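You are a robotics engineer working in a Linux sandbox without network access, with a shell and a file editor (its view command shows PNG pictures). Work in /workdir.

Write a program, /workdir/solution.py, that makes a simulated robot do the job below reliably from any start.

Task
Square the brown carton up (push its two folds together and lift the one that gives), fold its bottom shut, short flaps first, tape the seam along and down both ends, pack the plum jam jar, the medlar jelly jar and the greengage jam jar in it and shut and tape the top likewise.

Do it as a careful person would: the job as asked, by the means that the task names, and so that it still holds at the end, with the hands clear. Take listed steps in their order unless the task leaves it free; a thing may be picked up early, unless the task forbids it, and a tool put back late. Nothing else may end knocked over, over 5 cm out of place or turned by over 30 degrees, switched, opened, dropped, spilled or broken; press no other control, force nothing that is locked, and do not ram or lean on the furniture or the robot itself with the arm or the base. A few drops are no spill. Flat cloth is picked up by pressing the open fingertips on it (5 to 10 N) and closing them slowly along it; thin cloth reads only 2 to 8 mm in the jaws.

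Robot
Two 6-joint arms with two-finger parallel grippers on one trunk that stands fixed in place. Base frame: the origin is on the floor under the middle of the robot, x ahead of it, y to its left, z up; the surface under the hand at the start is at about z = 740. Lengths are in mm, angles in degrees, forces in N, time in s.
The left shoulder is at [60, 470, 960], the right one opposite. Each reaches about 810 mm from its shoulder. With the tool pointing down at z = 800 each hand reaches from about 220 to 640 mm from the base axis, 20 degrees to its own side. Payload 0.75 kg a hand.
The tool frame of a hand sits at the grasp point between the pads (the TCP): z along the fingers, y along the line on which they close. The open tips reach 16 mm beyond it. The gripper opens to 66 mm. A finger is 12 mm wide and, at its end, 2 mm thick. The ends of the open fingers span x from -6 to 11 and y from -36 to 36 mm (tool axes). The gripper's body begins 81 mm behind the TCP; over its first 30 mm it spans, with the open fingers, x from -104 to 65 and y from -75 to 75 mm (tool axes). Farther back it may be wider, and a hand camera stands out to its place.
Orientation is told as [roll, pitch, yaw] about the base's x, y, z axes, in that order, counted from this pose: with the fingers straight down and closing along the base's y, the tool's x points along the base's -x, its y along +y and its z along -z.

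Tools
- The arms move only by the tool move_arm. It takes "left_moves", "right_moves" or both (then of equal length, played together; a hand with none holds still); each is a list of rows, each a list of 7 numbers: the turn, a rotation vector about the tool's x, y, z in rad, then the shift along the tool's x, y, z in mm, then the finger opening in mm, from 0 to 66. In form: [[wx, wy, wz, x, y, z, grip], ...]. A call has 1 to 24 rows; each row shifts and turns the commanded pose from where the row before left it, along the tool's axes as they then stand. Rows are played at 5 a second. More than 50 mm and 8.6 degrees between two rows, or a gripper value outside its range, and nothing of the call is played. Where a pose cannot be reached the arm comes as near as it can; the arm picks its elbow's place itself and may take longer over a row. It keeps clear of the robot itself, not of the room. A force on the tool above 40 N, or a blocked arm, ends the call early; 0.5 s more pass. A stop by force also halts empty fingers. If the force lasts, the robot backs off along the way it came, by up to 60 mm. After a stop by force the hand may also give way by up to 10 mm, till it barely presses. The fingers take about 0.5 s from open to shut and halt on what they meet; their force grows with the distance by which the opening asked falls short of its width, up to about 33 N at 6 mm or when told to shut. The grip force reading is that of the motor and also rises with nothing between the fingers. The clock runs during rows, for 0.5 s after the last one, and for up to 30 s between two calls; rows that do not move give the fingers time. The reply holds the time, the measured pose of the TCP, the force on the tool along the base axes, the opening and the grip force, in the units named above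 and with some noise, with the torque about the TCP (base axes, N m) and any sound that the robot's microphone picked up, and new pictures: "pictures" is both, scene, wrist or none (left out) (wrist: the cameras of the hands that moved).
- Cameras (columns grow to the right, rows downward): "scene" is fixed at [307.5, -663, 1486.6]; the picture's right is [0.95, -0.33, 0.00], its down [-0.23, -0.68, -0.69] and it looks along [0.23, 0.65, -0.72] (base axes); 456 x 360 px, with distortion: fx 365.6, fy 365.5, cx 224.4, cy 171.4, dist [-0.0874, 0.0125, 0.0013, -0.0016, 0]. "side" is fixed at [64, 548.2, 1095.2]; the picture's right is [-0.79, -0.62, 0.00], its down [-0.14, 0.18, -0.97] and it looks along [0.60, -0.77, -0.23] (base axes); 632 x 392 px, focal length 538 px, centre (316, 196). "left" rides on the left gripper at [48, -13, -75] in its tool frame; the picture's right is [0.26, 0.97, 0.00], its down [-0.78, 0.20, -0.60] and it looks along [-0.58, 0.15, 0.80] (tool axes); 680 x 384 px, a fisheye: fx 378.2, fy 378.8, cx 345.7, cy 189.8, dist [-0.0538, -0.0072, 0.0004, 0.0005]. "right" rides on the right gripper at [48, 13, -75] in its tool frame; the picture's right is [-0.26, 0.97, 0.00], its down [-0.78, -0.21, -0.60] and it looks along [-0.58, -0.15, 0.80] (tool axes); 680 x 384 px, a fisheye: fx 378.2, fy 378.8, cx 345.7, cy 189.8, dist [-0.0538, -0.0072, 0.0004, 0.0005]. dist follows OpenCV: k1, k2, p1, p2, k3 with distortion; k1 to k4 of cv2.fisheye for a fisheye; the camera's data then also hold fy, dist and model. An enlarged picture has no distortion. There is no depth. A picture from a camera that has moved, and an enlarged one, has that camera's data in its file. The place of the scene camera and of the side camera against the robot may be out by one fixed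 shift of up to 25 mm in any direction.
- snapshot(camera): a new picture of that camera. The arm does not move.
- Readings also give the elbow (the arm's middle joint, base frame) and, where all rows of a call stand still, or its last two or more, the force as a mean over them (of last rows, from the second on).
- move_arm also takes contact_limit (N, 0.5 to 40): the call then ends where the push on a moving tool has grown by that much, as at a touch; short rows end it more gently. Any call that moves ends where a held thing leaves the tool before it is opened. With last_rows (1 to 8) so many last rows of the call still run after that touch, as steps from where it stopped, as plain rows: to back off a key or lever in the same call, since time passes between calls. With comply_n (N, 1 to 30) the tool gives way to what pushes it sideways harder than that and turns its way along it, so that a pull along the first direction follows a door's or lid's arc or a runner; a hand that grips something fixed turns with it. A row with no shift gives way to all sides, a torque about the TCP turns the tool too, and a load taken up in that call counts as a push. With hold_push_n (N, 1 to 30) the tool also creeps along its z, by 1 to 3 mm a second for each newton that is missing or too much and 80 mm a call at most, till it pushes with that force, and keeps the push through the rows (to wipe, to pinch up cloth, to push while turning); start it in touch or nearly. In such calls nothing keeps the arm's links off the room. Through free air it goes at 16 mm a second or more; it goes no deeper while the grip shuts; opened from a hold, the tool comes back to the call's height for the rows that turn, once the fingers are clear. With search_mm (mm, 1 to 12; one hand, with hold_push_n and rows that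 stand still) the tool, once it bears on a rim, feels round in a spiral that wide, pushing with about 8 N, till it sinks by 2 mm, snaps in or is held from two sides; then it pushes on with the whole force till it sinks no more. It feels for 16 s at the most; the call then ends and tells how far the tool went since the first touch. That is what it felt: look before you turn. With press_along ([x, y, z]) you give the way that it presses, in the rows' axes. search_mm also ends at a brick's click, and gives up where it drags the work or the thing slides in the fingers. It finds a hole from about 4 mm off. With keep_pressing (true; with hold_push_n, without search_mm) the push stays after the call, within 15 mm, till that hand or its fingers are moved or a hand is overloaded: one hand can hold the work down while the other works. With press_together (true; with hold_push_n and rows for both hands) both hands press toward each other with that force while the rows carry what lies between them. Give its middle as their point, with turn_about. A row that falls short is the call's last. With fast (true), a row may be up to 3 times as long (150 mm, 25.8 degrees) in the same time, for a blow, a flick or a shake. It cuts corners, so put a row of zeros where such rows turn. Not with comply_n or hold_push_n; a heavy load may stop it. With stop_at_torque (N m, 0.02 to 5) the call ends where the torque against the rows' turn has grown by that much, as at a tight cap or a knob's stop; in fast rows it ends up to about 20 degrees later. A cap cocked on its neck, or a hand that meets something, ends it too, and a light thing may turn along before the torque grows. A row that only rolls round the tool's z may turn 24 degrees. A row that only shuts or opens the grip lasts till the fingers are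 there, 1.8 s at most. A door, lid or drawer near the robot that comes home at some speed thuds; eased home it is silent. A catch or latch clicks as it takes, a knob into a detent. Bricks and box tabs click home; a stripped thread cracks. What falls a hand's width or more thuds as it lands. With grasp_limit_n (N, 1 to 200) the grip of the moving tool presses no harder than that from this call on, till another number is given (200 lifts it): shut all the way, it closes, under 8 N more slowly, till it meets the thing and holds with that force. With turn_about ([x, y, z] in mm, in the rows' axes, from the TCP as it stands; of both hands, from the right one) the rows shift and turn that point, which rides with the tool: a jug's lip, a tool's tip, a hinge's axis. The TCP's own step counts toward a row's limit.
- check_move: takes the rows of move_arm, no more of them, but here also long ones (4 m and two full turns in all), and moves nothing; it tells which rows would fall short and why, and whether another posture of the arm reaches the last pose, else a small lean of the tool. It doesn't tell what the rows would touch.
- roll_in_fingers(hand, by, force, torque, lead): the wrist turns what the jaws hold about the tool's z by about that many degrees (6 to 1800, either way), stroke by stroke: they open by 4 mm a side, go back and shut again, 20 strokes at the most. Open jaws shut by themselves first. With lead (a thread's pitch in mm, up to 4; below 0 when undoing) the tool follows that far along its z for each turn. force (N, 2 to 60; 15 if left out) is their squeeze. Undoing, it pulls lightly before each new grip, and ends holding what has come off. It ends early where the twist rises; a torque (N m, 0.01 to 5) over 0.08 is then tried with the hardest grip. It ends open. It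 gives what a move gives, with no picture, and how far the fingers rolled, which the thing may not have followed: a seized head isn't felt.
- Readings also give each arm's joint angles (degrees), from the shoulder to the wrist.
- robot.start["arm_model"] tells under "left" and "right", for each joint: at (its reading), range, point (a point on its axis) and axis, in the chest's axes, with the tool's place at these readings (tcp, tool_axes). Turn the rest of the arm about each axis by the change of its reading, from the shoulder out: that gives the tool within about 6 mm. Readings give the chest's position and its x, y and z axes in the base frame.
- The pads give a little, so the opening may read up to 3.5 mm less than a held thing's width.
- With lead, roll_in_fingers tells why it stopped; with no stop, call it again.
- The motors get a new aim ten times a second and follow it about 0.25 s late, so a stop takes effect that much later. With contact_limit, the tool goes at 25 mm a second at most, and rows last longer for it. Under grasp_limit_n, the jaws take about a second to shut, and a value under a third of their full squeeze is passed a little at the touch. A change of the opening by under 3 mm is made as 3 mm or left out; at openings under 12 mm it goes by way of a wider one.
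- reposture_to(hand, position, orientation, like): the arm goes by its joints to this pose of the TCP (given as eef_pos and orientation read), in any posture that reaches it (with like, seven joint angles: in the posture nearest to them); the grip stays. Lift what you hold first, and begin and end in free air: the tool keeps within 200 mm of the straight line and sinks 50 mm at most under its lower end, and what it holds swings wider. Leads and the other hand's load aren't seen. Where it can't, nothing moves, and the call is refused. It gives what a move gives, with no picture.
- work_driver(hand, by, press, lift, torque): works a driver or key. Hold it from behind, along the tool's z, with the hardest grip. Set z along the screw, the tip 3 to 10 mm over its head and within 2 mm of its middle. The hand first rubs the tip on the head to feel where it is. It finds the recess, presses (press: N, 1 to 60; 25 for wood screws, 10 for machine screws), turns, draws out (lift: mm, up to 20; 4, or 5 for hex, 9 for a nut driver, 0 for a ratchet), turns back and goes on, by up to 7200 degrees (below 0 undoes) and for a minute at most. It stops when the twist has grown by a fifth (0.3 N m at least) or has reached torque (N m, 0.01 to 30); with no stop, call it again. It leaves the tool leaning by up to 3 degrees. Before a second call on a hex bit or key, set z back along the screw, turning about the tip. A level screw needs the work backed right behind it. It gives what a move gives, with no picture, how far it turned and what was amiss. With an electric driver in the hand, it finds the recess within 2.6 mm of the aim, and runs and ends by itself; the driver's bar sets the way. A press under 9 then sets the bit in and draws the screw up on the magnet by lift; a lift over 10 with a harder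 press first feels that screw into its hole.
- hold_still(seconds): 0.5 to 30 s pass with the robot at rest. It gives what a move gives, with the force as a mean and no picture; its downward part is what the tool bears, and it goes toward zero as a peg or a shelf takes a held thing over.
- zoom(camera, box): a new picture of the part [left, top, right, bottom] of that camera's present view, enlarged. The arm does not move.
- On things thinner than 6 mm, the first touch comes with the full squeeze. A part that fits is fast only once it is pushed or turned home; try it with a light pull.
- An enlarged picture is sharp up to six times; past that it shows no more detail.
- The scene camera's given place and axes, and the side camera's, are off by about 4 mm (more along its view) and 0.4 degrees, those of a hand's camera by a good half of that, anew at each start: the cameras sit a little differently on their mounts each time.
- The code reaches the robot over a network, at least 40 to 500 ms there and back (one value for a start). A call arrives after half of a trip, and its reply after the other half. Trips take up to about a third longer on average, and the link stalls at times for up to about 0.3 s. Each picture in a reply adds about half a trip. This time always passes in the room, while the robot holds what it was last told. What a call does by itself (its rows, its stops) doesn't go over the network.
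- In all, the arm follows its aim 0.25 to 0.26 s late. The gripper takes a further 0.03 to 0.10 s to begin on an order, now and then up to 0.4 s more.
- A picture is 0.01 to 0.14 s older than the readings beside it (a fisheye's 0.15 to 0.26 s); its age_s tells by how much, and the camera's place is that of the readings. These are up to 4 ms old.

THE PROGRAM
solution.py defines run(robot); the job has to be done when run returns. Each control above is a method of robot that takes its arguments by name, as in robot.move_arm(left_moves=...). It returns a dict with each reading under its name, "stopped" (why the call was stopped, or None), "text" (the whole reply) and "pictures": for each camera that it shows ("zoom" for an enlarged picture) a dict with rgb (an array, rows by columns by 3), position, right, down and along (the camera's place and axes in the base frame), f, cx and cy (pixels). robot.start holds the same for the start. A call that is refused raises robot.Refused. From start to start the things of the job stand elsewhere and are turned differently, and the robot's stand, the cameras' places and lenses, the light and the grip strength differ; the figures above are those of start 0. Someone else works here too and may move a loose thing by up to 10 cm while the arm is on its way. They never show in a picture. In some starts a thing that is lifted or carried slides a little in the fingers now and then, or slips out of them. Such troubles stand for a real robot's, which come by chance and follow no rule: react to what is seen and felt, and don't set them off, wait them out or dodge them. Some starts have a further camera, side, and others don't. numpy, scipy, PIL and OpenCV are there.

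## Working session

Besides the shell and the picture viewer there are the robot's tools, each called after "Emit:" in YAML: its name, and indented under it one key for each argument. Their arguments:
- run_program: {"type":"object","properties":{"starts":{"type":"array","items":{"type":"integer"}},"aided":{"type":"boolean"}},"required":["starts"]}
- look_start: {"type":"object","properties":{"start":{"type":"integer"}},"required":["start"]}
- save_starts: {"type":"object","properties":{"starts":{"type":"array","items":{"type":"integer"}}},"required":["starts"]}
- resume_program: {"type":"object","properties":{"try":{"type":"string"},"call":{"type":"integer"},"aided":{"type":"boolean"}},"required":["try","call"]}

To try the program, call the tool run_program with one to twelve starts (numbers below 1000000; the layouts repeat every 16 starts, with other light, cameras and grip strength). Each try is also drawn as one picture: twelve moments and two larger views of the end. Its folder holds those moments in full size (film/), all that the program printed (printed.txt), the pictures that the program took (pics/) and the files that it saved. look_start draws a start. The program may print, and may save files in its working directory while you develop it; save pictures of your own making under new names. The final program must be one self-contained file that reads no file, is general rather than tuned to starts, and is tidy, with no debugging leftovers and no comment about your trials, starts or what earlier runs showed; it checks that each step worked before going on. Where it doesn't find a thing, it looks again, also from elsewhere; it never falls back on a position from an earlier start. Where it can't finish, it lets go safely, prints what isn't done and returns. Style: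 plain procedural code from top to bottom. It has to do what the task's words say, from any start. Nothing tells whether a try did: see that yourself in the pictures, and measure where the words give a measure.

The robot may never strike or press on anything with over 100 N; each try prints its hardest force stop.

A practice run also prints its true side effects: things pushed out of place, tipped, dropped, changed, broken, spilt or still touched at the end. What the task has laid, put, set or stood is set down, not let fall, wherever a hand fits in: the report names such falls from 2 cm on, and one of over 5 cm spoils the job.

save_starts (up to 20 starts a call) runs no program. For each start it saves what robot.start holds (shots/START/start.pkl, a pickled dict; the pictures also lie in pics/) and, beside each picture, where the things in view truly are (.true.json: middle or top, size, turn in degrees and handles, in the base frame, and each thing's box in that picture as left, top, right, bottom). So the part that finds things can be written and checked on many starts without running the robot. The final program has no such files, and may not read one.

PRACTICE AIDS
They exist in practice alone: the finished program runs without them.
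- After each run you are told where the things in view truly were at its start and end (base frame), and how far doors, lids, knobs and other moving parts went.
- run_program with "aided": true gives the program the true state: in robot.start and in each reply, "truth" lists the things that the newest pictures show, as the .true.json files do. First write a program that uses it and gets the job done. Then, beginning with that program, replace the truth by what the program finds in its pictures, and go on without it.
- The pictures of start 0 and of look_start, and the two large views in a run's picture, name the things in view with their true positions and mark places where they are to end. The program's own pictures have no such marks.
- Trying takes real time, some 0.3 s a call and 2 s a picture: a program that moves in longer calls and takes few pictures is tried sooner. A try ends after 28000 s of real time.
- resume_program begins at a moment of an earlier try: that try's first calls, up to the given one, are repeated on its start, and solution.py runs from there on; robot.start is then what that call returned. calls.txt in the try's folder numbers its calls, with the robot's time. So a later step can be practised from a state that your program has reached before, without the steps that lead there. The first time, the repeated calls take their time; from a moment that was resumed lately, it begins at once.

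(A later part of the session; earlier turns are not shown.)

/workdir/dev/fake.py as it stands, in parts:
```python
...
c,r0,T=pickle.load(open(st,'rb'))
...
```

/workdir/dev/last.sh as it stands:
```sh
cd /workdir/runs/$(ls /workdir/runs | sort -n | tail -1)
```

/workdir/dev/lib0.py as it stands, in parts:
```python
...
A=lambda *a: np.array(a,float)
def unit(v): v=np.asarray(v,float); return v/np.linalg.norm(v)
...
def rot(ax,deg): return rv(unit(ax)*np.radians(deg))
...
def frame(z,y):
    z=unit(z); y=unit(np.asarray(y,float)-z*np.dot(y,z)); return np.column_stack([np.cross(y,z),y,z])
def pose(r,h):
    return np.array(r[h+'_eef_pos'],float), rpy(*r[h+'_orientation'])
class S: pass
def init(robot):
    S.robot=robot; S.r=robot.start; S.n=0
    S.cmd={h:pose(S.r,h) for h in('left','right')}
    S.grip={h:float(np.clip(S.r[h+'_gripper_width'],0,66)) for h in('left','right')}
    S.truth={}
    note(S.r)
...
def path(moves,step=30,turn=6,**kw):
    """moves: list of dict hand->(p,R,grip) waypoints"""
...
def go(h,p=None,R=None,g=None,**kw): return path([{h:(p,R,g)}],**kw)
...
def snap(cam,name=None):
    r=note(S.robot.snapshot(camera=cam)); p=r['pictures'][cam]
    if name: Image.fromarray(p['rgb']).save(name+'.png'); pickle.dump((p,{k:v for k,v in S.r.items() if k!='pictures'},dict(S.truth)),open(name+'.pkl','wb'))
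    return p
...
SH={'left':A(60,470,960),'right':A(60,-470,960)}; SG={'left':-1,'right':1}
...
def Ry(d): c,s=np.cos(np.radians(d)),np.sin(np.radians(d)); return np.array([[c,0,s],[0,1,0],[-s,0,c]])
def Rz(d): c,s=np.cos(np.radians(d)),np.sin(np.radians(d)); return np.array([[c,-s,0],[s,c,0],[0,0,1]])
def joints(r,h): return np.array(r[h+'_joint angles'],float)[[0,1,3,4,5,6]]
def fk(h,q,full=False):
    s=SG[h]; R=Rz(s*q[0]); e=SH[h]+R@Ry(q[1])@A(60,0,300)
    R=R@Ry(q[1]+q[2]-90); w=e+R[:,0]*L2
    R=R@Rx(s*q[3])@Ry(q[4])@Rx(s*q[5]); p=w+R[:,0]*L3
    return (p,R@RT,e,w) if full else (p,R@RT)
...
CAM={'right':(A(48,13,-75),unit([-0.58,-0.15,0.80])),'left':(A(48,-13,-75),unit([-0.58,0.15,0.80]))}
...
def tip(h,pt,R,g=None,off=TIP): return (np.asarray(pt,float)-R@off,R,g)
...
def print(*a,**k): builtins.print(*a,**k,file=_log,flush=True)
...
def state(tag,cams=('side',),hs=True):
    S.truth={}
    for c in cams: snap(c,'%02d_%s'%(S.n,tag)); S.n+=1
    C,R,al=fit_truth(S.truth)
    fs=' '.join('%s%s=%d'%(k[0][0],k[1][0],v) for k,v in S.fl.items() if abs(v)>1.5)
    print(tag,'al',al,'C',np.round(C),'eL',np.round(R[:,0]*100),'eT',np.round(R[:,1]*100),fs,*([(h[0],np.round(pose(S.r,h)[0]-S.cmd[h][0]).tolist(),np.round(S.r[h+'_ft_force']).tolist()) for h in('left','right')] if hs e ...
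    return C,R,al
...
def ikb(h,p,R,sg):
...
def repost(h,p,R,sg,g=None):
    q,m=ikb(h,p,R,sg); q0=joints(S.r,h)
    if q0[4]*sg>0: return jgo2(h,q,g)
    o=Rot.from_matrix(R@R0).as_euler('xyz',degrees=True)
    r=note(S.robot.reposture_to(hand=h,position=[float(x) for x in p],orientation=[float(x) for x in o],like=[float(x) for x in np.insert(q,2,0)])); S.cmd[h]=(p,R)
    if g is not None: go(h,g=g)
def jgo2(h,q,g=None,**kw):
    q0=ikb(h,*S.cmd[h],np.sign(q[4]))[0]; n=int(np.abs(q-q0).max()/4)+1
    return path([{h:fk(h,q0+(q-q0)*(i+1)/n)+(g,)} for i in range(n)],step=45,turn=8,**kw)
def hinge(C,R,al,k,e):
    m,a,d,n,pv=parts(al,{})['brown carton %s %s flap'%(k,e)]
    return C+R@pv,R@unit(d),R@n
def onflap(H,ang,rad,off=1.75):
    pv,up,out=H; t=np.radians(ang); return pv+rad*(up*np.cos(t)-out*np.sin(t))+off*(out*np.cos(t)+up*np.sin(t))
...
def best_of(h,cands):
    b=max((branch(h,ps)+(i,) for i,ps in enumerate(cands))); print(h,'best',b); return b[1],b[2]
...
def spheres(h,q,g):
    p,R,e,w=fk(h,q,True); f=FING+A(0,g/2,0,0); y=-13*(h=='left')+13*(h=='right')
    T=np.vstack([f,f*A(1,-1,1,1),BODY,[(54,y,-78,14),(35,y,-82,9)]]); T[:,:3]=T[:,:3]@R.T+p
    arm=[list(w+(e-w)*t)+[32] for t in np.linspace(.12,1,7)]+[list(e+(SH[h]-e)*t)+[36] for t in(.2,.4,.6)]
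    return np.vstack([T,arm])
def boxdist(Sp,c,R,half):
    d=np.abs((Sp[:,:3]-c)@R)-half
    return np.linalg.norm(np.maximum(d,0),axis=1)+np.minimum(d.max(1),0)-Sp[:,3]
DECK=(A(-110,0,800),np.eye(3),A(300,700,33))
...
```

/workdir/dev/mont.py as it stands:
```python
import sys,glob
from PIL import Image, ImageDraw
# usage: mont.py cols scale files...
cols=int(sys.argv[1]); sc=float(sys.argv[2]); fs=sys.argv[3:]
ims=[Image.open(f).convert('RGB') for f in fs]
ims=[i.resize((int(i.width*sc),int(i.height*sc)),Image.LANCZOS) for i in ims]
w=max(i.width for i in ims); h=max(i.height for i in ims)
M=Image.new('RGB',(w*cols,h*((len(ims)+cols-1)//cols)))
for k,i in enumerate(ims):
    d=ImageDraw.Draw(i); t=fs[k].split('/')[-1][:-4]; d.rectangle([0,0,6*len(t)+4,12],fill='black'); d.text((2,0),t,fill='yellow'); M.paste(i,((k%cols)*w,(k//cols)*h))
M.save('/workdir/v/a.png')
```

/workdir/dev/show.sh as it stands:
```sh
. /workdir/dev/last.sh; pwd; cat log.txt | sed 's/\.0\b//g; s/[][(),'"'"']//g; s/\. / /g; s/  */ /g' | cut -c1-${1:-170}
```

```bash
cd /workdir/runs/031_start4; ls; python3 ../../dev/mont.py 2 1 l0.png 03_hold.png 04_f50.png 08_f90.png
```

```text
00_s.pkl
00_s.png
01_s.pkl
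01_s.png
02_in.pkl
02_in.png
03_hold.pkl
03_hold.png
04_f50.pkl
04_f50.png
05_f90.pkl
05_f90.png
06_out.pkl
06_out.png
07_f50.pkl
07_f50.png
08_f90.pkl
08_f90.png
09_rel.pkl
09_rel.png
10_rel.pkl
10_rel.png
calls.txt
film
film.png
l0.pkl
l0.png
log.txt
pics
printed.txt
solution.py
```

View /workdir/v/a.png

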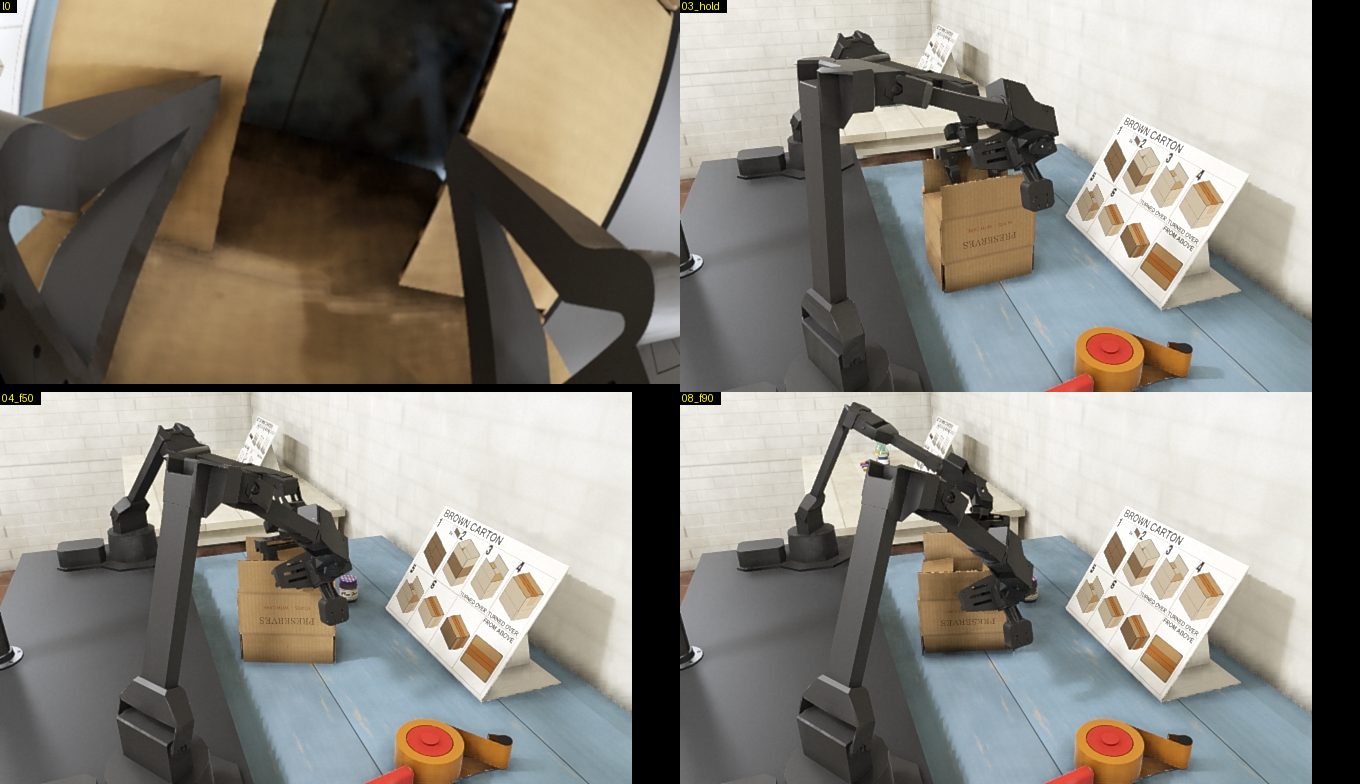

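```bash
cd /workdir
cat >> dev/lib0.py <<'E'
def settle(tg,n=3,tol=1.5,lim=25):
    """tg: hand->(p,R,..). Moves the commands until the readings stand at the targets."""
    for i in range(n):
        e={h:t[0]-pose(S.r,h)[0] for h,t in tg.items()}
        if max(np.abs(v).max() for v in e.values())<tol: break
        path([{h:(t[0]+np.clip(S.cmd[h][0]+e[h]-t[0],-lim,lim),t[1]) for h,t in tg.items()}],step=10)
    return {h:S.cmd[h][0]-t[0] for h,t in tg.items()}
def shifted(m,o): return {h:(t[0]+o[h],)+tuple(t[1:]) for h,t in m.items()}
E
cat > dev/e15.py <<'E'
def run(robot):
    init(robot)
    p,R=S.cmd['right']; go('right',p-4*Z,g=30); go('right'); go('right',p-R[:,2]*45+20*Z,step=15)
    C,R,al=state('s',('scene','side')); hs=('left','right')
    Hs={h:hinge(C,R,al,h,'bottom') for h in hs}
    L=sorted((hinge(C,R,al,k,'bottom') for k in('front','back')),key=lambda H:H[0][0]); Hl={'left':L[0],'right':L[1]}
    def F(h,s,rho,w,phi,g,tau=55):
        pv,up,out=Hl[h]; os=Hs[h][2]; W=rot(np.cross(out,up),phi)
        Rt=frame(-os*np.sin(np.radians(tau))-Z*np.cos(np.radians(tau)),out)
        if Rt[2,0]>0: Rt=Rt@Rz(180)
        return tip(h,pv+os*(101.75-s)+W@(up*rho+out*w),W@Rt,g,A(0,0,16))
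    def arc(h,a,r=52): return F(h,r*np.sin(np.radians(a))-3,r*np.cos(np.radians(a))+5,-14,0,66)
    roll=[(0,50,0),(15,50,1),(30,50,4),(45,48,13),(60,36,25),(75,26,44)]
    for h in hs:
        sg,i=best_of(h,[[F(h,-50,120,-14,0,66),arc(h,0),arc(h,95)]+[F(h,s,r,0,f,6) for f,s,r in roll]]); repost(h,*F(h,-50,120,-14,0,66)[:2],sg,66)
    m={h:F(h,-25,57,-14,0,66) for h in hs}; path([m]); o=settle(m); print(o)
    path([shifted({h:arc(h,a) for h in hs},o) for a in range(0,96,12)],step=6); state('short')
    m={h:arc(h,96) for h in hs}; o=settle(m,2); state('short2'); snap('left','l0'); snap('right','r0')
    path([shifted({h:F(h,50,0,-14*(1-f),0,66-60*f) for h in hs},o) for f in(.2,.4,.6,.8,1)]); state('fork'); snap('right','r1')
    for f,s,r in roll[1:]:
        path([shifted({h:F(h,s,r,0,f,6) for h in hs},{h:o[h]*(1-f/75) for h in hs})],step=6,turn=4); state('r%d'%f)
    path([{h:F(h,26,44,0,75,14) for h in hs},{h:F(h,-30,50,0,70,14) for h in hs}],step=8); state('rel')
    def P(h,a,off,t=50):
        pv,up,out=Hl[h]; os=Hs[h][2]
        Rt=frame(-os*np.sin(np.radians(t))-Z*np.cos(np.radians(t)),out)
        if Rt[2,0]>0: Rt=Rt@Rz(180)
        return tip(h,onflap(Hl[h],a,50,off)+os*15,Rt,0,A(0,0,16))
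    path([{h:F(h,-30,110,0,30,0) for h in hs}]); C,R,al=state('up',('scene','side'))
    L=sorted((hinge(C,R,al,k,'bottom') for k in('front','back')),key=lambda H:H[0][0]); Hl={'left':L[0],'right':L[1]}
    path([{h:(P(h,20,25)[0]+50*Z,P(h,20,25)[1]) for h in hs},{h:P(h,20,25) for h in hs}])
    path([{h:P(h,a,-3) for h in hs} for a in range(30,91,10)],step=6); state('f90')
    path([{h:P(h,90,-10) for h in hs}],step=6); state('f90')
    path([{h:(S.cmd[h][0]+70*Z+20*Hl[h][2],) for h in hs}],step=10); state('rel0')
    path([{h:P(h,90,-10) for h in hs}],step=10); robot.hold_still(seconds=30); state('f90')
    path([{h:(S.cmd[h][0]+70*Z+20*Hl[h][2],) for h in hs}],step=10); state('rel30')
    path([{h:(S.cmd[h][0]+40*Z+100*Hs[h][2],) for h in hs}]); state('end',('scene','side'))
E
cat dev/lib0.py dev/e15.py > solution.py; python3 dev/fake.py runs/027_start4/01_s.pkl 2>&1 | tail -20
```

```text
call 3 line p,R=S.cmd['right']; go('right',p-4*Z,g=30); go('ri {('right', 'limit'): [33.0, 52.0, 18.0, 41.0, 134.0, 68.0]}
left best (15.5, 1, 0)
right best (15, -1, 0)
```

Emit:
resume_program:
  try: "023_start4"
  call: 89
  aided: true

```text
start 4: the program ran to its end; ended at 254 s after 52 calls; force stops 2, the hardest at 52 N; side effects: jam carton back bottom is still touched; jam carton right bottom is still touched; picture: runs/032_start4/film.png
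truly, at the start (base frame, mm): brown carton middle [395.0, 4.0, 742.0], turned -79.0 degrees; plum jam jar middle [576.0, 185.0, 772.0], turned -12.0 degrees; brown carton inside top [353.0, -4.0, 813.0], turned -79.0 degrees; medlar jelly jar middle [343.0, 278.0, 772.0], turned -140.0 degrees; greengage jam jar middle [433.0, 246.0, 772.0], turned 154.0 degrees; brown carton left bottom flap middle [310.0, 18.0, 748.0], turned to 0.0 degrees (shut 90.0, open 0.0); brown carton front bottom flap middle [312.0, -12.0, 742.0], turned to 0.0 degrees (shut 90.0, open 0.0); brown carton left wall middle [389.0, 33.0, 748.0], turned to 2.0 degrees (shut 90.0, open 0.0); brown carton back bottom flap middle [339.0, -149.0, 751.0], turned to 0.0 degrees (shut 90.0, open 0.0); brown carton back wall middle [421.0, -134.0, 751.0], turned to 178.0 degrees (shut 90.0, open 0.0); brown carton left top flap middle [467.0, 49.0, 748.0], turned to 0.0 degrees (shut 90.0, open 0.0); brown carton front top flap middle [477.0, 20.0, 742.0], turned to 0.0 degrees (shut 90.0, open 0.0); brown carton right bottom flap middle [348.0, -178.0, 744.0], turned to -0.0 degrees (shut 90.0, open 0.0); brown carton right wall middle [427.0, -163.0, 744.0], turned to 2.0 degrees (shut 90.0, open 0.0); brown carton back top flap middle [503.0, -118.0, 751.0], turned to 0.0 degrees (shut 90.0, open 0.0); brown carton right top flap middle [505.0, -148.0, 744.0], turned to -0.0 degrees (shut 90.0, open 0.0)
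truly, at the end (base frame, mm): brown carton middle [221.0, -180.0, 953.0], turned -83.0 degrees; plum jam jar middle [588.0, 198.0, 772.0], turned -12.0 degrees; brown carton inside top [280.0, -173.0, 1012.0], turned -83.0 degrees; medlar jelly jar middle [343.0, 278.0, 772.0], turned -140.0 degrees; greengage jam jar middle [422.0, 259.0, 772.0], turned 161.0 degrees; brown carton back bottom flap middle [336.0, -163.0, 1069.0], turned to 3.9 degrees (shut 90.0, open 0.0); brown carton right bottom flap middle [283.0, -240.0, 1025.0], turned to 69.4 degrees (shut 90.0, open 0.0); brown carton back wall middle [359.0, -160.0, 988.0], turned to 88.5 degrees (shut 90.0, open 0.0); brown carton right wall middle [302.0, -271.0, 970.0], turned to 91.5 degrees (shut 90.0, open 0.0); brown carton left wall middle [278.0, -69.0, 972.0], turned to 91.5 degrees (shut 90.0, open 0.0); brown carton left bottom flap middle [269.0, -104.0, 1026.0], turned to 71.0 degrees (shut 90.0, open 0.0); brown carton front bottom flap middle [200.0, -183.0, 1034.0], turned to -1.4 degrees (shut 90.0, open 0.0); brown carton left top flap middle [297.0, -66.0, 894.0], turned to 0.0 degrees (shut 90.0, open 0.0); brown carton back top flap middle [379.0, -157.0, 907.0], turned to -0.0 degrees (shut 90.0, open 0.0); brown carton right top flap middle [321.0, -268.0, 893.0], turned to 0.5 degrees (shut 90.0, open 0.0); brown carton front top flap middle [242.0, -177.0, 872.0], turned to 1.2 degrees (shut 90.0, open 0.0)
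truly, parts that move: brown carton left bottom flap turns from 90 (shut) to 0 (open) degrees: 0 at the start, 0 to 105.9 on the way, 71 at the end; brown carton front bottom flap turns from 90 (shut) to 0 (open) degrees: 0 at the start, -3.8 to 0.4 on the way, -1.4 at the end; brown carton left wall turns from 90 (shut) to 0 (open) degrees: 2 at the start, 2 to 92.6 on the way, 91.5 at the end; brown carton back bottom flap turns from 90 (shut) to 0 (open) degrees: 0 at the start, -1.5 to 47.1 on the way, 3.9 at the end; brown carton back wall turns from 90 (shut) to 0 (open) degrees: 178 at the start, 87.4 to 178 on the way, 88.5 at the end; brown carton left top flap turns from 90 (shut) to 0 (open) degrees: 0 at the start, 0 to 0 on the way, 0 at the end; brown carton front top flap turns from 90 (shut) to 0 (open) degrees: 0 at the start, -4.6 to 4.3 on the way, 1.2 at the end; brown carton right bottom flap turns from 90 (shut) to 0 (open) degrees: -0 at the start, -0 to 116.2 on the way, 69.4 at the end
```

```bash
cd /workdir; sh dev/show.sh 220
```

```text
/workdir/runs/032_start4
s al 89.6 C 355 -23 859 eL -12 -99 -0 eT -0 0 -100 l -0 0 0 0 -0 0 r -3 -0 -4 -7 -5 -2
left best 15.5 1 0
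right best 15 -1 0
{left: array-3.7 -0 -1.5 right: array 0.2 2.4 11.2}
short al 88.8 C 325 -26 859 eL 13 -99 -0 eT -0 0 -100 rb=81 lb=77 ft=1 l 11 4 5 1 3 6 r 3 -6 -1 -2 -4 6
short2 al 88.7 C 325 -26 859 eL 13 -99 0 eT -0 -0 -100 rb=111 lb=97 l 2 -5 7 0 -3 6 r -4 4 0 0 2 5
STOPPED stopped in row 5 right hand: the held thing left the tool; the commanded pose is now the measured one
fork al 87.3 C 339 -17 859 eL 4 -100 0 eT 0 -0 -100 rb=116 lb=105 bt=1 l 0 0 0 -1 -0 2 r 0 0 0 -1 0 1
r15 al 89.8 C 346 -17 861 eL -0 -100 -0 eT 3 0 -100 rb=110 bb=10 lb=100 ft=-4 l 4 1 4 0 1 2 r -6 8 2 1 0 8
r30 al 92.2 C 348 -17 860 eL -4 -100 -1 eT 0 1 -100 rb=99 bb=25 lb=96 l 4 1 3 -0 2 2 r -3 7 5 -0 2 6
STOPPED stopped in row 4 right hand: the held thing left the tool; the commanded pose is now the measured one
r45 al 89.9 C 347 -19 859 eL -5 -100 -0 eT 0 0 -100 rb=89 bb=38 lb=85 ft=1 l 0 0 0 -0 -1 0 r 0 0 0 -0 -1 1
r60 al 91.7 C 345 -28 867 eL -11 -99 -6 eT 3 6 -100 rb=98 bb=46 fb=-2 lb=88 ft=4 l -8 -6 9 -5 1 7 r 10 -4 11 3 -0 16
STOPPED stopped in row 4 right hand: the force on the tool passed its limit at 52 N the readings are from after the
r75 al 92.6 C 347 -33 872 eL -15 -98 -10 eT 8 8 -99 rb=104 bb=47 fb=-3 lb=88 l 0 0 0 5 -2 4 r 0 0 0 -3 -6 9
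STOPPED stopped in row 5 right hand: the force on the tool passed its limit at 50 N the readings are from after the
rel al 92.6 C 349 -35 875 eL -18 -98 -12 eT 9 11 -99 rb=101 bb=41 fb=-3 lb=88 l 0 0 0 6 -3 3 r 0 0 0 -2 -4 6
up al 89.7 C 321 -101 900 eL -10 -99 10 eT 31 -12 -94 rb=80 bb=16 lb=79 l -2 -1 -6 5 -2 -1 r -3 1 -8 -0 0 -4
f90 al 91.4 C 295 -91 885 eL 17 -95 -26 eT 2 27 -96 rb=75 bb=17 lb=90 ft=1 l 11 10 13 -7 22 14 r 33 -32 -8 7 -18 -8
f90 al 91.8 C 293 -90 882 eL 14 -95 -27 eT -3 27 -96 rb=75 bb=18 lb=92 ft=1 l 14 11 14 -8 22 13 r 31 -31 -8 6 -18 -8
rel0 al 91.1 C 305 -94 923 eL 36 -90 -24 eT 16 31 -94 rb=74 bb=10 lb=80 l 6 6 3 -6 16 7 r 19 -23 -27 7 -12 -13
f90 al 92.1 C 291 -93 882 eL 16 -94 -29 eT -6 29 -96 rb=75 bb=20 lb=92 ft=1 l 10 5 18 -2 14 13 r 34 -31 -7 5 -16 -7
rel30 al 91.9 C 302 -92 923 eL 32 -92 -24 eT 13 30 -95 rb=73 bb=10 lb=84 l 12 9 2 -5 15 7 r 17 -22 -28 6 -12 -14
end al 91.5 C 290 -170 971 eL 12 -99 -1 eT 24 4 -97 rb=69 bb=3 lb=71 l 1 -1 -7 3 -5 1 r 2 3 -1 4 2 0
```

```bash
cd /workdir/runs/032_start4; ls *.png | tr '\n' ' '; python3 ../../dev/mont.py 3 0.7 l0.png r0.png r1.png 07_r45.png 09_r75.png 12_up.png
```

```text
00_s.png 01_s.png 02_short.png 03_short2.png 04_fork.png 05_r15.png 06_r30.png 07_r45.png 08_r60.png 09_r75.png 10_rel.png 11_up.png 12_up.png 13_f90.png 14_f90.png 15_rel0.png 16_f90.png 17_rel30.png 18_end.png 19_end.png film.png l0.png r0.png r1.png 
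```

View /workdir/v/a.png

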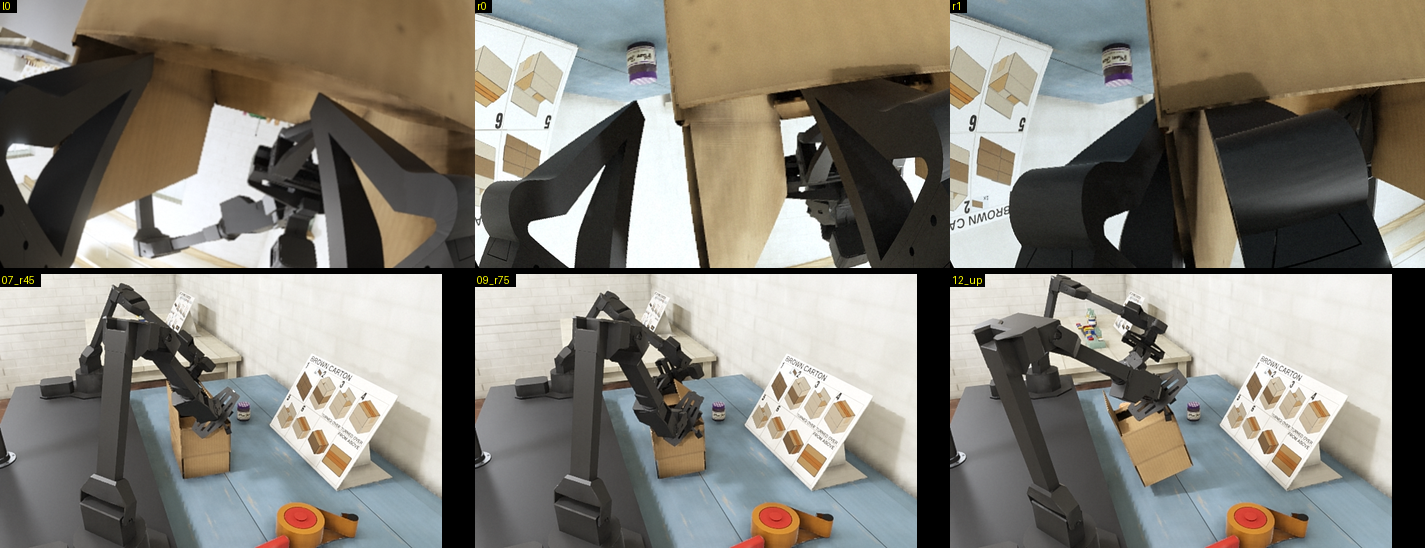

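```bash
cd /workdir
python3 - <<'E'
import pickle,numpy as np
p,r,T=pickle.load(open('runs/032_start4/r0.pkl','rb'))
print({k:(v if k!='rgb' else v.shape) for k,v in p.items()})
for n in list(T)[:3]: print(T[n])
s=pickle.load(open('shots/3/start.pkl','rb')); print(s.keys()); print(s['arm_model']['right'])
import glob; print(glob.glob('shots/3/*'),glob.glob('shots/3/*/*'))
E
cat shots/3/pics/000_right.true.json | head -c 1500; cat dev/fake.py
```

```text
{'position': array([ 375.7, -179.9,  917.3]), 'right': array([-0.9392,  0.2673,  0.2152]), 'down': array([ 0.2035, -0.0713,  0.9764]), 'along': array([0.2764, 0.961 , 0.0125]), 'f': 378.2, 'cx': 345.7, 'cy': 189.8, 'fy': 378.8, 'dist': array([-0.0538, -0.0072,  0.0004,  0.0005]), 'model': 'fisheye', 'age_s': 0.177, 'rgb': (384, 680, 3)}
{'name': 'brown carton', 'centre': [254.0, -34.0, 859.0], 'size': [200.0, 96.0, 4.0], 'yaw': -83.0, 'tilt': 90, 'foot_top_z': [811.0, 907.0]}
{'name': 'plum jam jar', 'centre': [588.0, 198.0, 772.0], 'size': [51.0, 51.0, 64.0], 'yaw': -12.0, 'tilt': 0, 'foot_top_z': [740.0, 804.0]}
{'name': 'brown carton inside', 'top': [325.0, -25.0, 901.0], 'size': [188.0, 128.0], 'yaw': -83.0}
dict_keys(['stopped', 'text', 'time_s', 'left_eef_pos', 'left_orientation', 'left_ft_force', 'left_wrist_torque', 'left_gripper_width', 'left_grip_force', 'left_joint angles', 'left_elbow', 'right_eef_pos', 'right_orientation', 'right_ft_force', 'right_wrist_torque', 'right_gripper_width', 'right_grip_force', 'right_joint angles', 'right_elbow', 'chest position', 'chest axes', 'pictures', 'arm_model'])
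{'at': [59.93, 9.76, 0.0, 74.01, 0.0, 97.09, 59.63], 'range': [[-175.0, 175.0], [-104.0, 70.0], [0.0, 0.0], [2.0, 178.0], [-175.0, 175.0], [-105.0, 126.0], [-175.0, 175.0]], 'point': [[60.0, -470.0, -48.1], [60.0, -470.0, 0.0], [60.0, -470.0, 0.0], [114.9, -375.2, 285.6], [214.5, -203.1, 307.3], [264.3, -117.1, 318.1], [263.5, -118.5, 213.4]], 'axis': [[0.0, 0.0, 1.0], [-0.8654, 0.501, 0.0], [0.0, 0.0, 0.0], [-0.8654, 0.501, 0.0], [0.4981, 0.8603, 0.1086], [-0.8654, 0.501, 0.0001], [-0.0076, -0.0129, -0.9999]], 'slides': [False, False, False, False, False, False, False], 'tcp': [262.9, -119.7, 118.4], 'tool_axes': [[-1.0, -0.0045, 0.0068], [-0.0046, 0.9999, -0.0129], [-0.0068, -0.0129, -0.9999]]}
['shots/3/start.pkl', 'shots/3/pics'] ['shots/3/pics/000_scene.png', 'shots/3/pics/000_left.json', 'shots/3/pics/000_left.png', 'shots/3/pics/000_side.true.json', 'shots/3/pics/000_scene.json', 'shots/3/pics/000_scene.true.json', 'shots/3/pics/000_right.true.json', 'shots/3/pics/000_right.png', 'shots/3/pics/000_left.true.json', 'shots/3/pics/000_side.json', 'shots/3/pics/000_right.json', 'shots/3/pics/000_side.png']
{"time_s": 0.0, "things": [{"name": "brown carton", "centre": [455.0, -180.0, 742.0], "size": [200.0, 96.0, 4.0], "yaw": -90.0, "tilt": 0, "foot_top_z": [740.0, 743.0]}, {"name": "plum jam jar", "centre": [611.0, 124.0, 772.0], "size": [51.0, 51.0, 64.0], "yaw": 173.0, "tilt": 0, "foot_top_z": [740.0, 804.0]}, {"name": "brown carton inside", "top": [413.0, -180.0, 813.0], "size": [188.0, 128.0], "yaw": -90.0}, {"name": "medlar jelly jar", "centre": [398.0, 19.0, 772.0], "size": [51.0, 51.0, 64.0], "yaw": -171.0, "tilt": 0, "foot_top_z": [740.0, 804.0], "box": [453, 58, 508, 90]}, {"name": "greengage jam jar", "centre": [532.0, 57.0, 772.0], "size": [51.0, 51.0, 64.0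], "yaw": 177.0, "tilt": 0, "foot_top_z": [740.0, 804.0]}, {"name": "brown carton left bottom flap", "centre": [375.0, -150.0, 748.0], "handles": [[348.0, -172.0, 749.0]], "moves": "turns", "axis": [0.0, -1.0, 0.03], "pivot": [411.0, -150.0, 748.0], "now": 0.0, "shut_open": [90.0, 0.0], "box": [268, 47, 396, 127]}, {"name": "brown carton front bottom flap", "centre": [371.0, -180.0, 742.0], "handles": [[344.0, -148.0, 742.0]], "moves": "turns", "axis": [0.0, 1.0, 0.0], "pivot": [407.0, -180.0, 742.0], "now": 0.0, "shut_open": [90.0, 0.0], "box": [223, 44, 387, 124]}, {"name": "brown carton left wall", "centre": [455.0, -150.0, 748.0], "moves": "turns", "axis": [-1.0, 0.0, 0.0], "pivot": [455.0, -220.0, 749.0], "now": 2.0, "shut_open": [90.0, 0.0], "box": [285, 101, 409, 183]}, {"name": "brown carton back bottom fla"""dry run: python3 dev/fake.py state.pkl  (kinematics only; truth stays as saved)"""
import sys,os,pickle,builtins
st=os.path.abspath(sys.argv[1]); src=open('/workdir/solution.py').read(); os.makedirs('/tmp/fk',exist_ok=True); os.chdir('/tmp/fk')
G={}; exec(compile(src,'solution.py','exec'),G); globals().update({k:G[k] for k in('np','Rot','R0','fk','ikb','pose','rv','rpy','joints','spheres','boxdist','DECK')})
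c,r0,T=pickle.load(open(st,'rb'))
class Fake:
    Refused=Exception
    def __init__(s):
        s.q={h:joints(r0,h) for h in('left','right')}; s.g={h:r0[h+'_gripper_width'] for h in s.q}; s.cmd={h:fk(h,s.q[h]) for h in s.q}; s.n=0; s.start=s.reply()
    def reply(s,text=''):
        r=dict(r0,text=text,stopped=None,truth=list(T.values()),pictures={k:c for k in('scene','side','left','right','zoom')})
        for h in s.q:
            p,R=fk(h,s.q[h]); r[h+'_eef_pos']=p; r[h+'_orientation']=Rot.from_matrix(R@R0).as_euler('xyz',degrees=True); r[h+'_joint angles']=np.insert(s.q[h],2,0); r[h+'_gripper_width']=s.g[h]
        return r
    def warn(s,w):
        f=sys._getframe()
        while f and f.f_code.co_name!='run': f=f.f_back
        builtins.print('call',s.n,'line',src.split('\n')[f.f_lineno-1].strip()[:50],w)
    def check(s,worst):
        Sp={h:spheres(h,s.q[h],s.g[h]) for h in s.q}
        for h in s.q:
            for k,v in(('deck',boxdist(Sp[h],*DECK).min()-8),('table',(Sp[h][16:,2]-Sp[h][16:,3]).min()-743)):
                if v<worst.get((h,k),0): worst[(h,k)]=round(v)
        a,b=Sp.values(); v=(np.linalg.norm(a[:,None,:3]-b[None,:,:3],axis=2)-a[:,None,3]-b[None,:,3]).min()-8
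        if v<worst.get('arms',0): worst['arms']=round(v)
    def move_arm(s,left_moves=None,right_moves=None,**kw):
        s.n+=1; worst={}; M={h:m for h,m in(('left',left_moves),('right',right_moves)) if m}
        for i in range(len(next(iter(M.values())))):
            for h,m in M.items():
                p,R=s.cmd[h]; row=np.array(m[i]); p=p+R@row[3:6]; R=R@rv(row[:3]); s.cmd[h]=(p,R); q,mg=ikb(h,p,R,np.sign(s.q[h][4]))
                if np.abs(q-s.q[h]).max()>60: worst[(h,'jump')]=np.round(q).tolist()
                if mg<2: worst[(h,'limit')]=np.round(q).tolist()
                s.q[h]=q; s.g[h]=row[6]
            s.check(worst)
        if worst: s.warn(worst)
        return s.reply()
    def reposture_to(s,hand,position,orientation,like):
        s.n+=1; worst={}; q0=s.q[hand]; q1,m=ikb(hand,np.array(position),rpy(*orientation),np.sign(like[5]))
        for t in np.linspace(0,1,20): s.q[hand]=q0+(q1-q0)*t; s.check(worst)
        if m<2: worst['limit']=q1
        s.cmd[hand]=fk(hand,q1)
        if worst: s.warn(worst)
        return s.reply()
    def snapshot(s,**k): return s.reply()
    zoom=hold_still=snapshot
G['run'](Fake()); builtins.print(''.join(l for l in open('log.txt') if 'best' in l))
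```

```bash
cd /workdir; ls runs/032_start4/pics | head -12; python3 - <<'E'
import pickle,numpy as np,json
p,r,T=pickle.load(open('runs/032_start4/r0.pkl','rb'))
print([(n[-18:],t.get('box')) for n,t in T.items()])
for h in('left','right'):
  t=json.load(open('shots/3/pics/000_%s.true.json'%h)); print([(x['name'][-18:],x.get('box')) for x in t['things']])
E
python3 dev/mont.py 2 1 shots/3/pics/000_left.png shots/3/pics/000_right.png
```

```text
116_side.json
116_side.png
120_scene.json
120_scene.png
121_side.json
121_side.png
132_side.json
132_side.png
135_side.json
135_side.png
136_left.json
136_left.png
[('brown carton', None), ('plum jam jar', None), ('rown carton inside', None), ('medlar jelly jar', None), ('greengage jam jar', None), ('n left bottom flap', None), ('n carton left wall', None), (' right bottom flap', None), ('n back bottom flap', None), ('n carton back wall', None), (' carton right wall', None), (' front bottom flap', None), ('rton left top flap', None), ('ton right top flap', None), ('rton back top flap', None), ('ton front top flap', None), ('leaflet', None)]
[('brown carton', None), ('plum jam jar', [291, 227, 328, 282]), ('rown carton inside', None), ('medlar jelly jar', [225, 73, 272, 137]), ('greengage jam jar', [244, 175, 289, 235]), ('n left bottom flap', [71, 17, 180, 110]), (' front bottom flap', [42, 3, 183, 110]), ('n carton left wall', [80, 75, 175, 119]), ('n back bottom flap', [-14, 2, 99, 114]), (' right bottom flap', None), ('rton left top flap', None), ('n carton back wall', [-6, 56, 94, 143]), ('ton front top flap', None)]
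[('brown carton', None), ('plum jam jar', None), ('rown carton inside', None), ('medlar jelly jar', [453, 58, 508, 90]), ('greengage jam jar', None), ('n left bottom flap', [268, 47, 396, 127]), (' front bottom flap', [223, 44, 387, 124]), ('n carton left wall', [285, 101, 409, 183]), ('n back bottom flap', [133, 72, 285, 159]), (' right bottom flap', None), ('rton left top flap', [309, 163, 412, 220]), ('n carton back wall', [155, 123, 307, 200]), ('ton front top flap', [305, 183, 412, 218])]
```

```bash
cd /workdir; cat > dev/e16.py <<'E'
def run(robot):
    init(robot)
    p,R=S.cmd['right']; go('right',p-4*Z,g=30); go('right'); go('right',p-R[:,2]*45+20*Z,step=15); go('right',S.cmd['right'][0]+A(0,-80,100),g=66)
    C,R,al=state('s',('scene','side')); rng=np.random.default_rng(1)
    OB=[(C,R,A(104,120,75)),DECK,(A(720,-100,870),np.eye(3),A(100,400,140)),(A(450,0,700),np.eye(3),A(500,900,115))]
    home={h:A(30,-20,90,0,80,0) for h in SH}
    def free(h,q0,q1):
        o='left' if h=='right' else 'right'; So=spheres(o,joints(S.r,o),66)
        for t in np.linspace(.1,1,14):
            Sp=spheres(h,q0+(q1-q0)*t,66)
            if min(boxdist(Sp,*b).min() for b in OB)<25: return False
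            if (np.linalg.norm(Sp[:,None,:3]-So[None,:,:3],axis=2)-Sp[:,None,3]-So[None,:,3]).min()<30 or Sp[:,0].min()<30: return False
        return True
    for h in SH: jgo2(h,home[h],66)
    for h in SH:
        n=0
        for it in range(40000):
            az=rng.uniform(0,360); el=rng.uniform(10,85); d=-Rz(az)@Ry(-el)@A(1,0,0); cam,al_=CAM[h]
            b=unit(np.cross(al_,[1,0,0])); T=np.column_stack([al_,b,np.cross(al_,b)]); b2=unit(np.cross(d,[.31,.2,.1])); W=np.column_stack([d,b2,np.cross(d,b2)])
            Rt=rot(d,rng.uniform(0,360))@W@T.T; p=C+rng.normal(0,25,3)-d*rng.uniform(280,380)-Rt@cam; sg=1 if n<13 else -1; q,m=ikb(h,p,Rt,sg)
            if m<10: continue
            q0=joints(S.r,h)
            if not free(h,q0,q): continue
            repost(h,p,Rt,sg); robot.hold_still(seconds=.5); snap(h,'c_%s_%02d'%(h,n)); n+=1
            if n==17: break
        repost(h,*fk(h,home[h]),1)
    state('e',('scene','side'))
E
cat dev/lib0.py dev/e16.py > solution.py; time python3 dev/fake.py runs/027_start4/01_s.pkl 2>&1 | tail -20
```

```text
call 3 line p,R=S.cmd['right']; go('right',p-4*Z,g=30); go('ri {('right', 'limit'): [33.0, 52.0, 18.0, 41.0, 134.0, 68.0]}
call 4 line p,R=S.cmd['right']; go('right',p-4*Z,g=30); go('ri {('right', 'limit'): [25.0, 42.0, 18.0, 46.0, 146.0, 71.0]}
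call 6 line for h in SH: jgo2(h,home[h],66) {('right', 'limit'): [27.0, 22.0, 41.0, 32.0, 125.0, 49.0]}

real	0m6.511s
user	0m6.392s
sys	0m0.168s
```

Emit:
resume_program:
  try: "023_start4"
  call: 89
  aided: true

```text
start 4: the program ran to its end; ended at 509 s after 142 calls; force stops 0; side effects: none; picture: runs/033_start4/film.png
truly, at the start (base frame, mm): brown carton middle [395.0, 4.0, 742.0], turned -79.0 degrees; plum jam jar middle [576.0, 185.0, 772.0], turned -12.0 degrees; brown carton inside top [353.0, -4.0, 813.0], turned -79.0 degrees; medlar jelly jar middle [343.0, 278.0, 772.0], turned -140.0 degrees; greengage jam jar middle [433.0, 246.0, 772.0], turned 154.0 degrees; brown carton left bottom flap middle [310.0, 18.0, 748.0], turned to 0.0 degrees (shut 90.0, open 0.0); brown carton front bottom flap middle [312.0, -12.0, 742.0], turned to 0.0 degrees (shut 90.0, open 0.0); brown carton left wall middle [389.0, 33.0, 748.0], turned to 2.0 degrees (shut 90.0, open 0.0); brown carton back bottom flap middle [339.0, -149.0, 751.0], turned to 0.0 degrees (shut 90.0, open 0.0); brown carton back wall middle [421.0, -134.0, 751.0], turned to 178.0 degrees (shut 90.0, open 0.0); brown carton left top flap middle [467.0, 49.0, 748.0], turned to 0.0 degrees (shut 90.0, open 0.0); brown carton front top flap middle [477.0, 20.0, 742.0], turned to 0.0 degrees (shut 90.0, open 0.0); brown carton right bottom flap middle [348.0, -178.0, 744.0], turned to -0.0 degrees (shut 90.0, open 0.0); brown carton right wall middle [427.0, -163.0, 744.0], turned to 2.0 degrees (shut 90.0, open 0.0); brown carton back top flap middle [503.0, -118.0, 751.0], turned to 0.0 degrees (shut 90.0, open 0.0); brown carton right top flap middle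 [505.0, -148.0, 744.0], turned to -0.0 degrees (shut 90.0, open 0.0)
truly, at the end (base frame, mm): brown carton middle [283.0, -14.0, 859.0], turned -97.0 degrees; plum jam jar middle [588.0, 198.0, 772.0], turned -12.0 degrees; brown carton inside top [355.0, -23.0, 901.0], turned -97.0 degrees; medlar jelly jar middle [343.0, 278.0, 772.0], turned -140.0 degrees; greengage jam jar middle [422.0, 259.0, 772.0], turned 161.0 degrees; brown carton right bottom flap middle [342.0, -124.0, 939.0], turned to 0.9 degrees (shut 90.0, open 0.0); brown carton left bottom flap middle [367.0, 78.0, 939.0], turned to -0.0 degrees (shut 90.0, open 0.0); brown carton right wall middle [343.0, -124.0, 859.0], turned to 89.6 degrees (shut 90.0, open 0.0); brown carton back bottom flap middle [427.0, -32.0, 943.0], turned to -1.5 degrees (shut 90.0, open 0.0); brown carton front bottom flap middle [284.0, -14.0, 943.0], turned to 0.4 degrees (shut 90.0, open 0.0); brown carton left wall middle [367.0, 78.0, 859.0], turned to 89.6 degrees (shut 90.0, open 0.0); brown carton back wall middle [426.0, -32.0, 859.0], turned to 90.4 degrees (shut 90.0, open 0.0); brown carton right top flap middle [342.0, -124.0, 779.0], turned to 0.0 degrees (shut 90.0, open 0.0); red tape gun middle [439.0, -441.0, 769.0], turned 10.0 degrees
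truly, parts that move: brown carton left bottom flap turns from 90 (shut) to 0 (open) degrees: 0 at the start, 0 to 0 on the way, -0 at the end; brown carton front bottom flap turns from 90 (shut) to 0 (open) degrees: 0 at the start, 0 to 0.4 on the way, 0.4 at the end; brown carton left wall turns from 90 (shut) to 0 (open) degrees: 2 at the start, 2 to 90.4 on the way, 89.6 at the end; brown carton back bottom flap turns from 90 (shut) to 0 (open) degrees: 0 at the start, -1.5 to 0 on the way, -1.5 at the end; brown carton back wall turns from 90 (shut) to 0 (open) degrees: 178 at the start, 89.6 to 178 on the way, 90.4 at the end; brown carton left top flap turns from 90 (shut) to 0 (open) degrees: 0 at the start, 0 to 0 on the way, -0 at the end; brown carton front top flap turns from 90 (shut) to 0 (open) degrees: 0 at the start, 0 to 1.5 on the way, 1.4 at the end; brown carton right bottom flap turns from 90 (shut) to 0 (open) degrees: -0 at the start, -0 to 0.9 on the way, 0.9 at the end
```

```bash
cd /workdir; sh dev/show.sh 220; . dev/last.sh; python3 ../../dev/mont.py 6 0.36 c_*.png
```

```text
/workdir/runs/033_start4
SHORT right hand out of reach approached as far as the arm can: row 3 row 3: joint 5 at its end 1 is at the shoulder; short by 10 mm and 0 degrees
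s al 89.6 C 355 -23 859 eL -12 -99 -0 eT -0 0 -100 l -0 0 0 -0 0 -0 r 0 0 0 7 6 -1
e al 89.6 C 355 -23 859 eL -12 -99 -0 eT -0 0 -100 l 1 -1 -6 0 -1 -0 r 4 0 -10 3 1 -0
```

View /workdir/v/a.png

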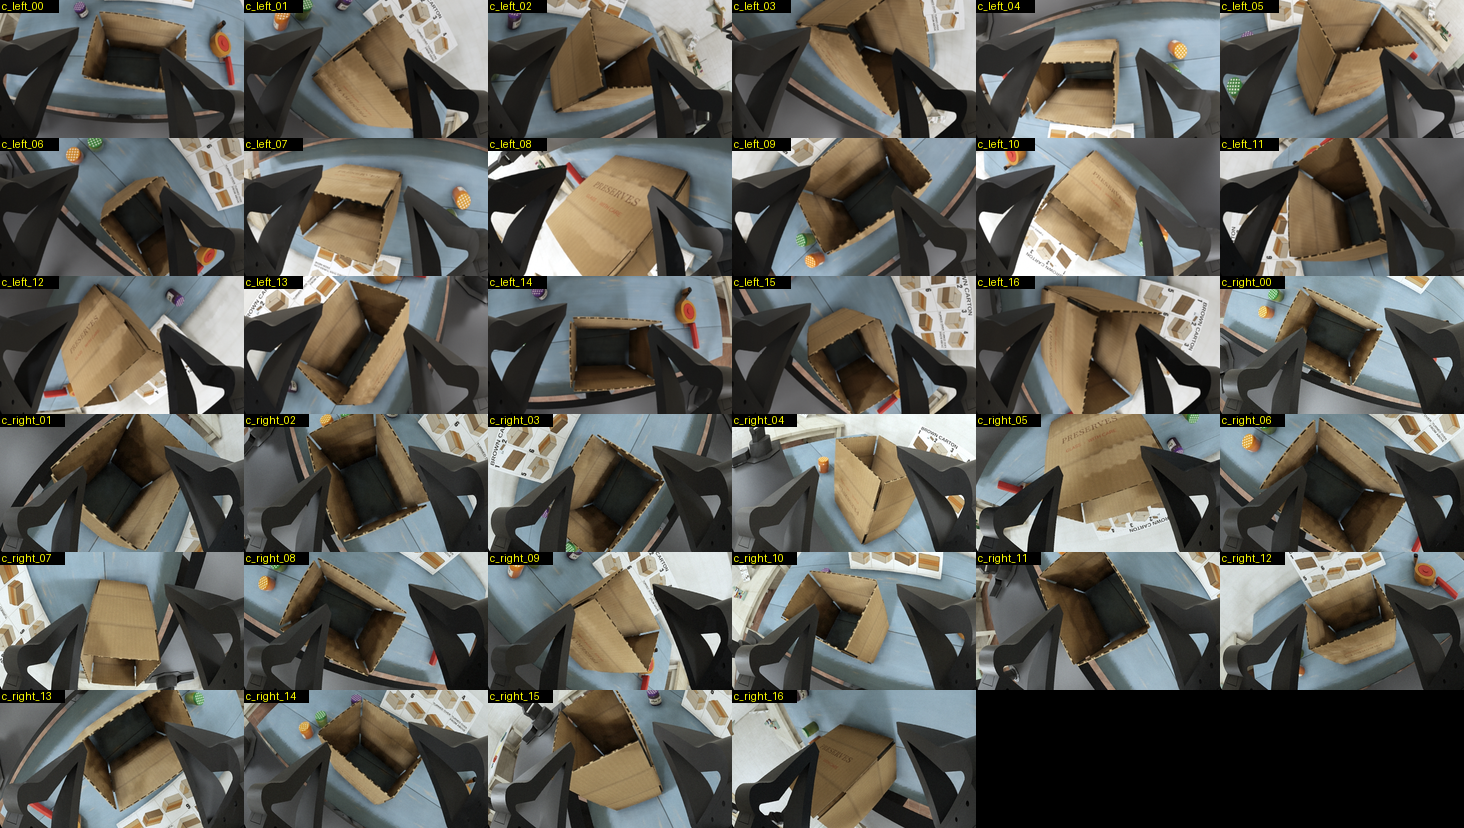

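```bash
cd /workdir; python3 dev/mont.py 4 0.8 $(for i in $(seq 0 15); do echo shots/$i/pics/000_scene.png; done)
```

```text
(no output)
```

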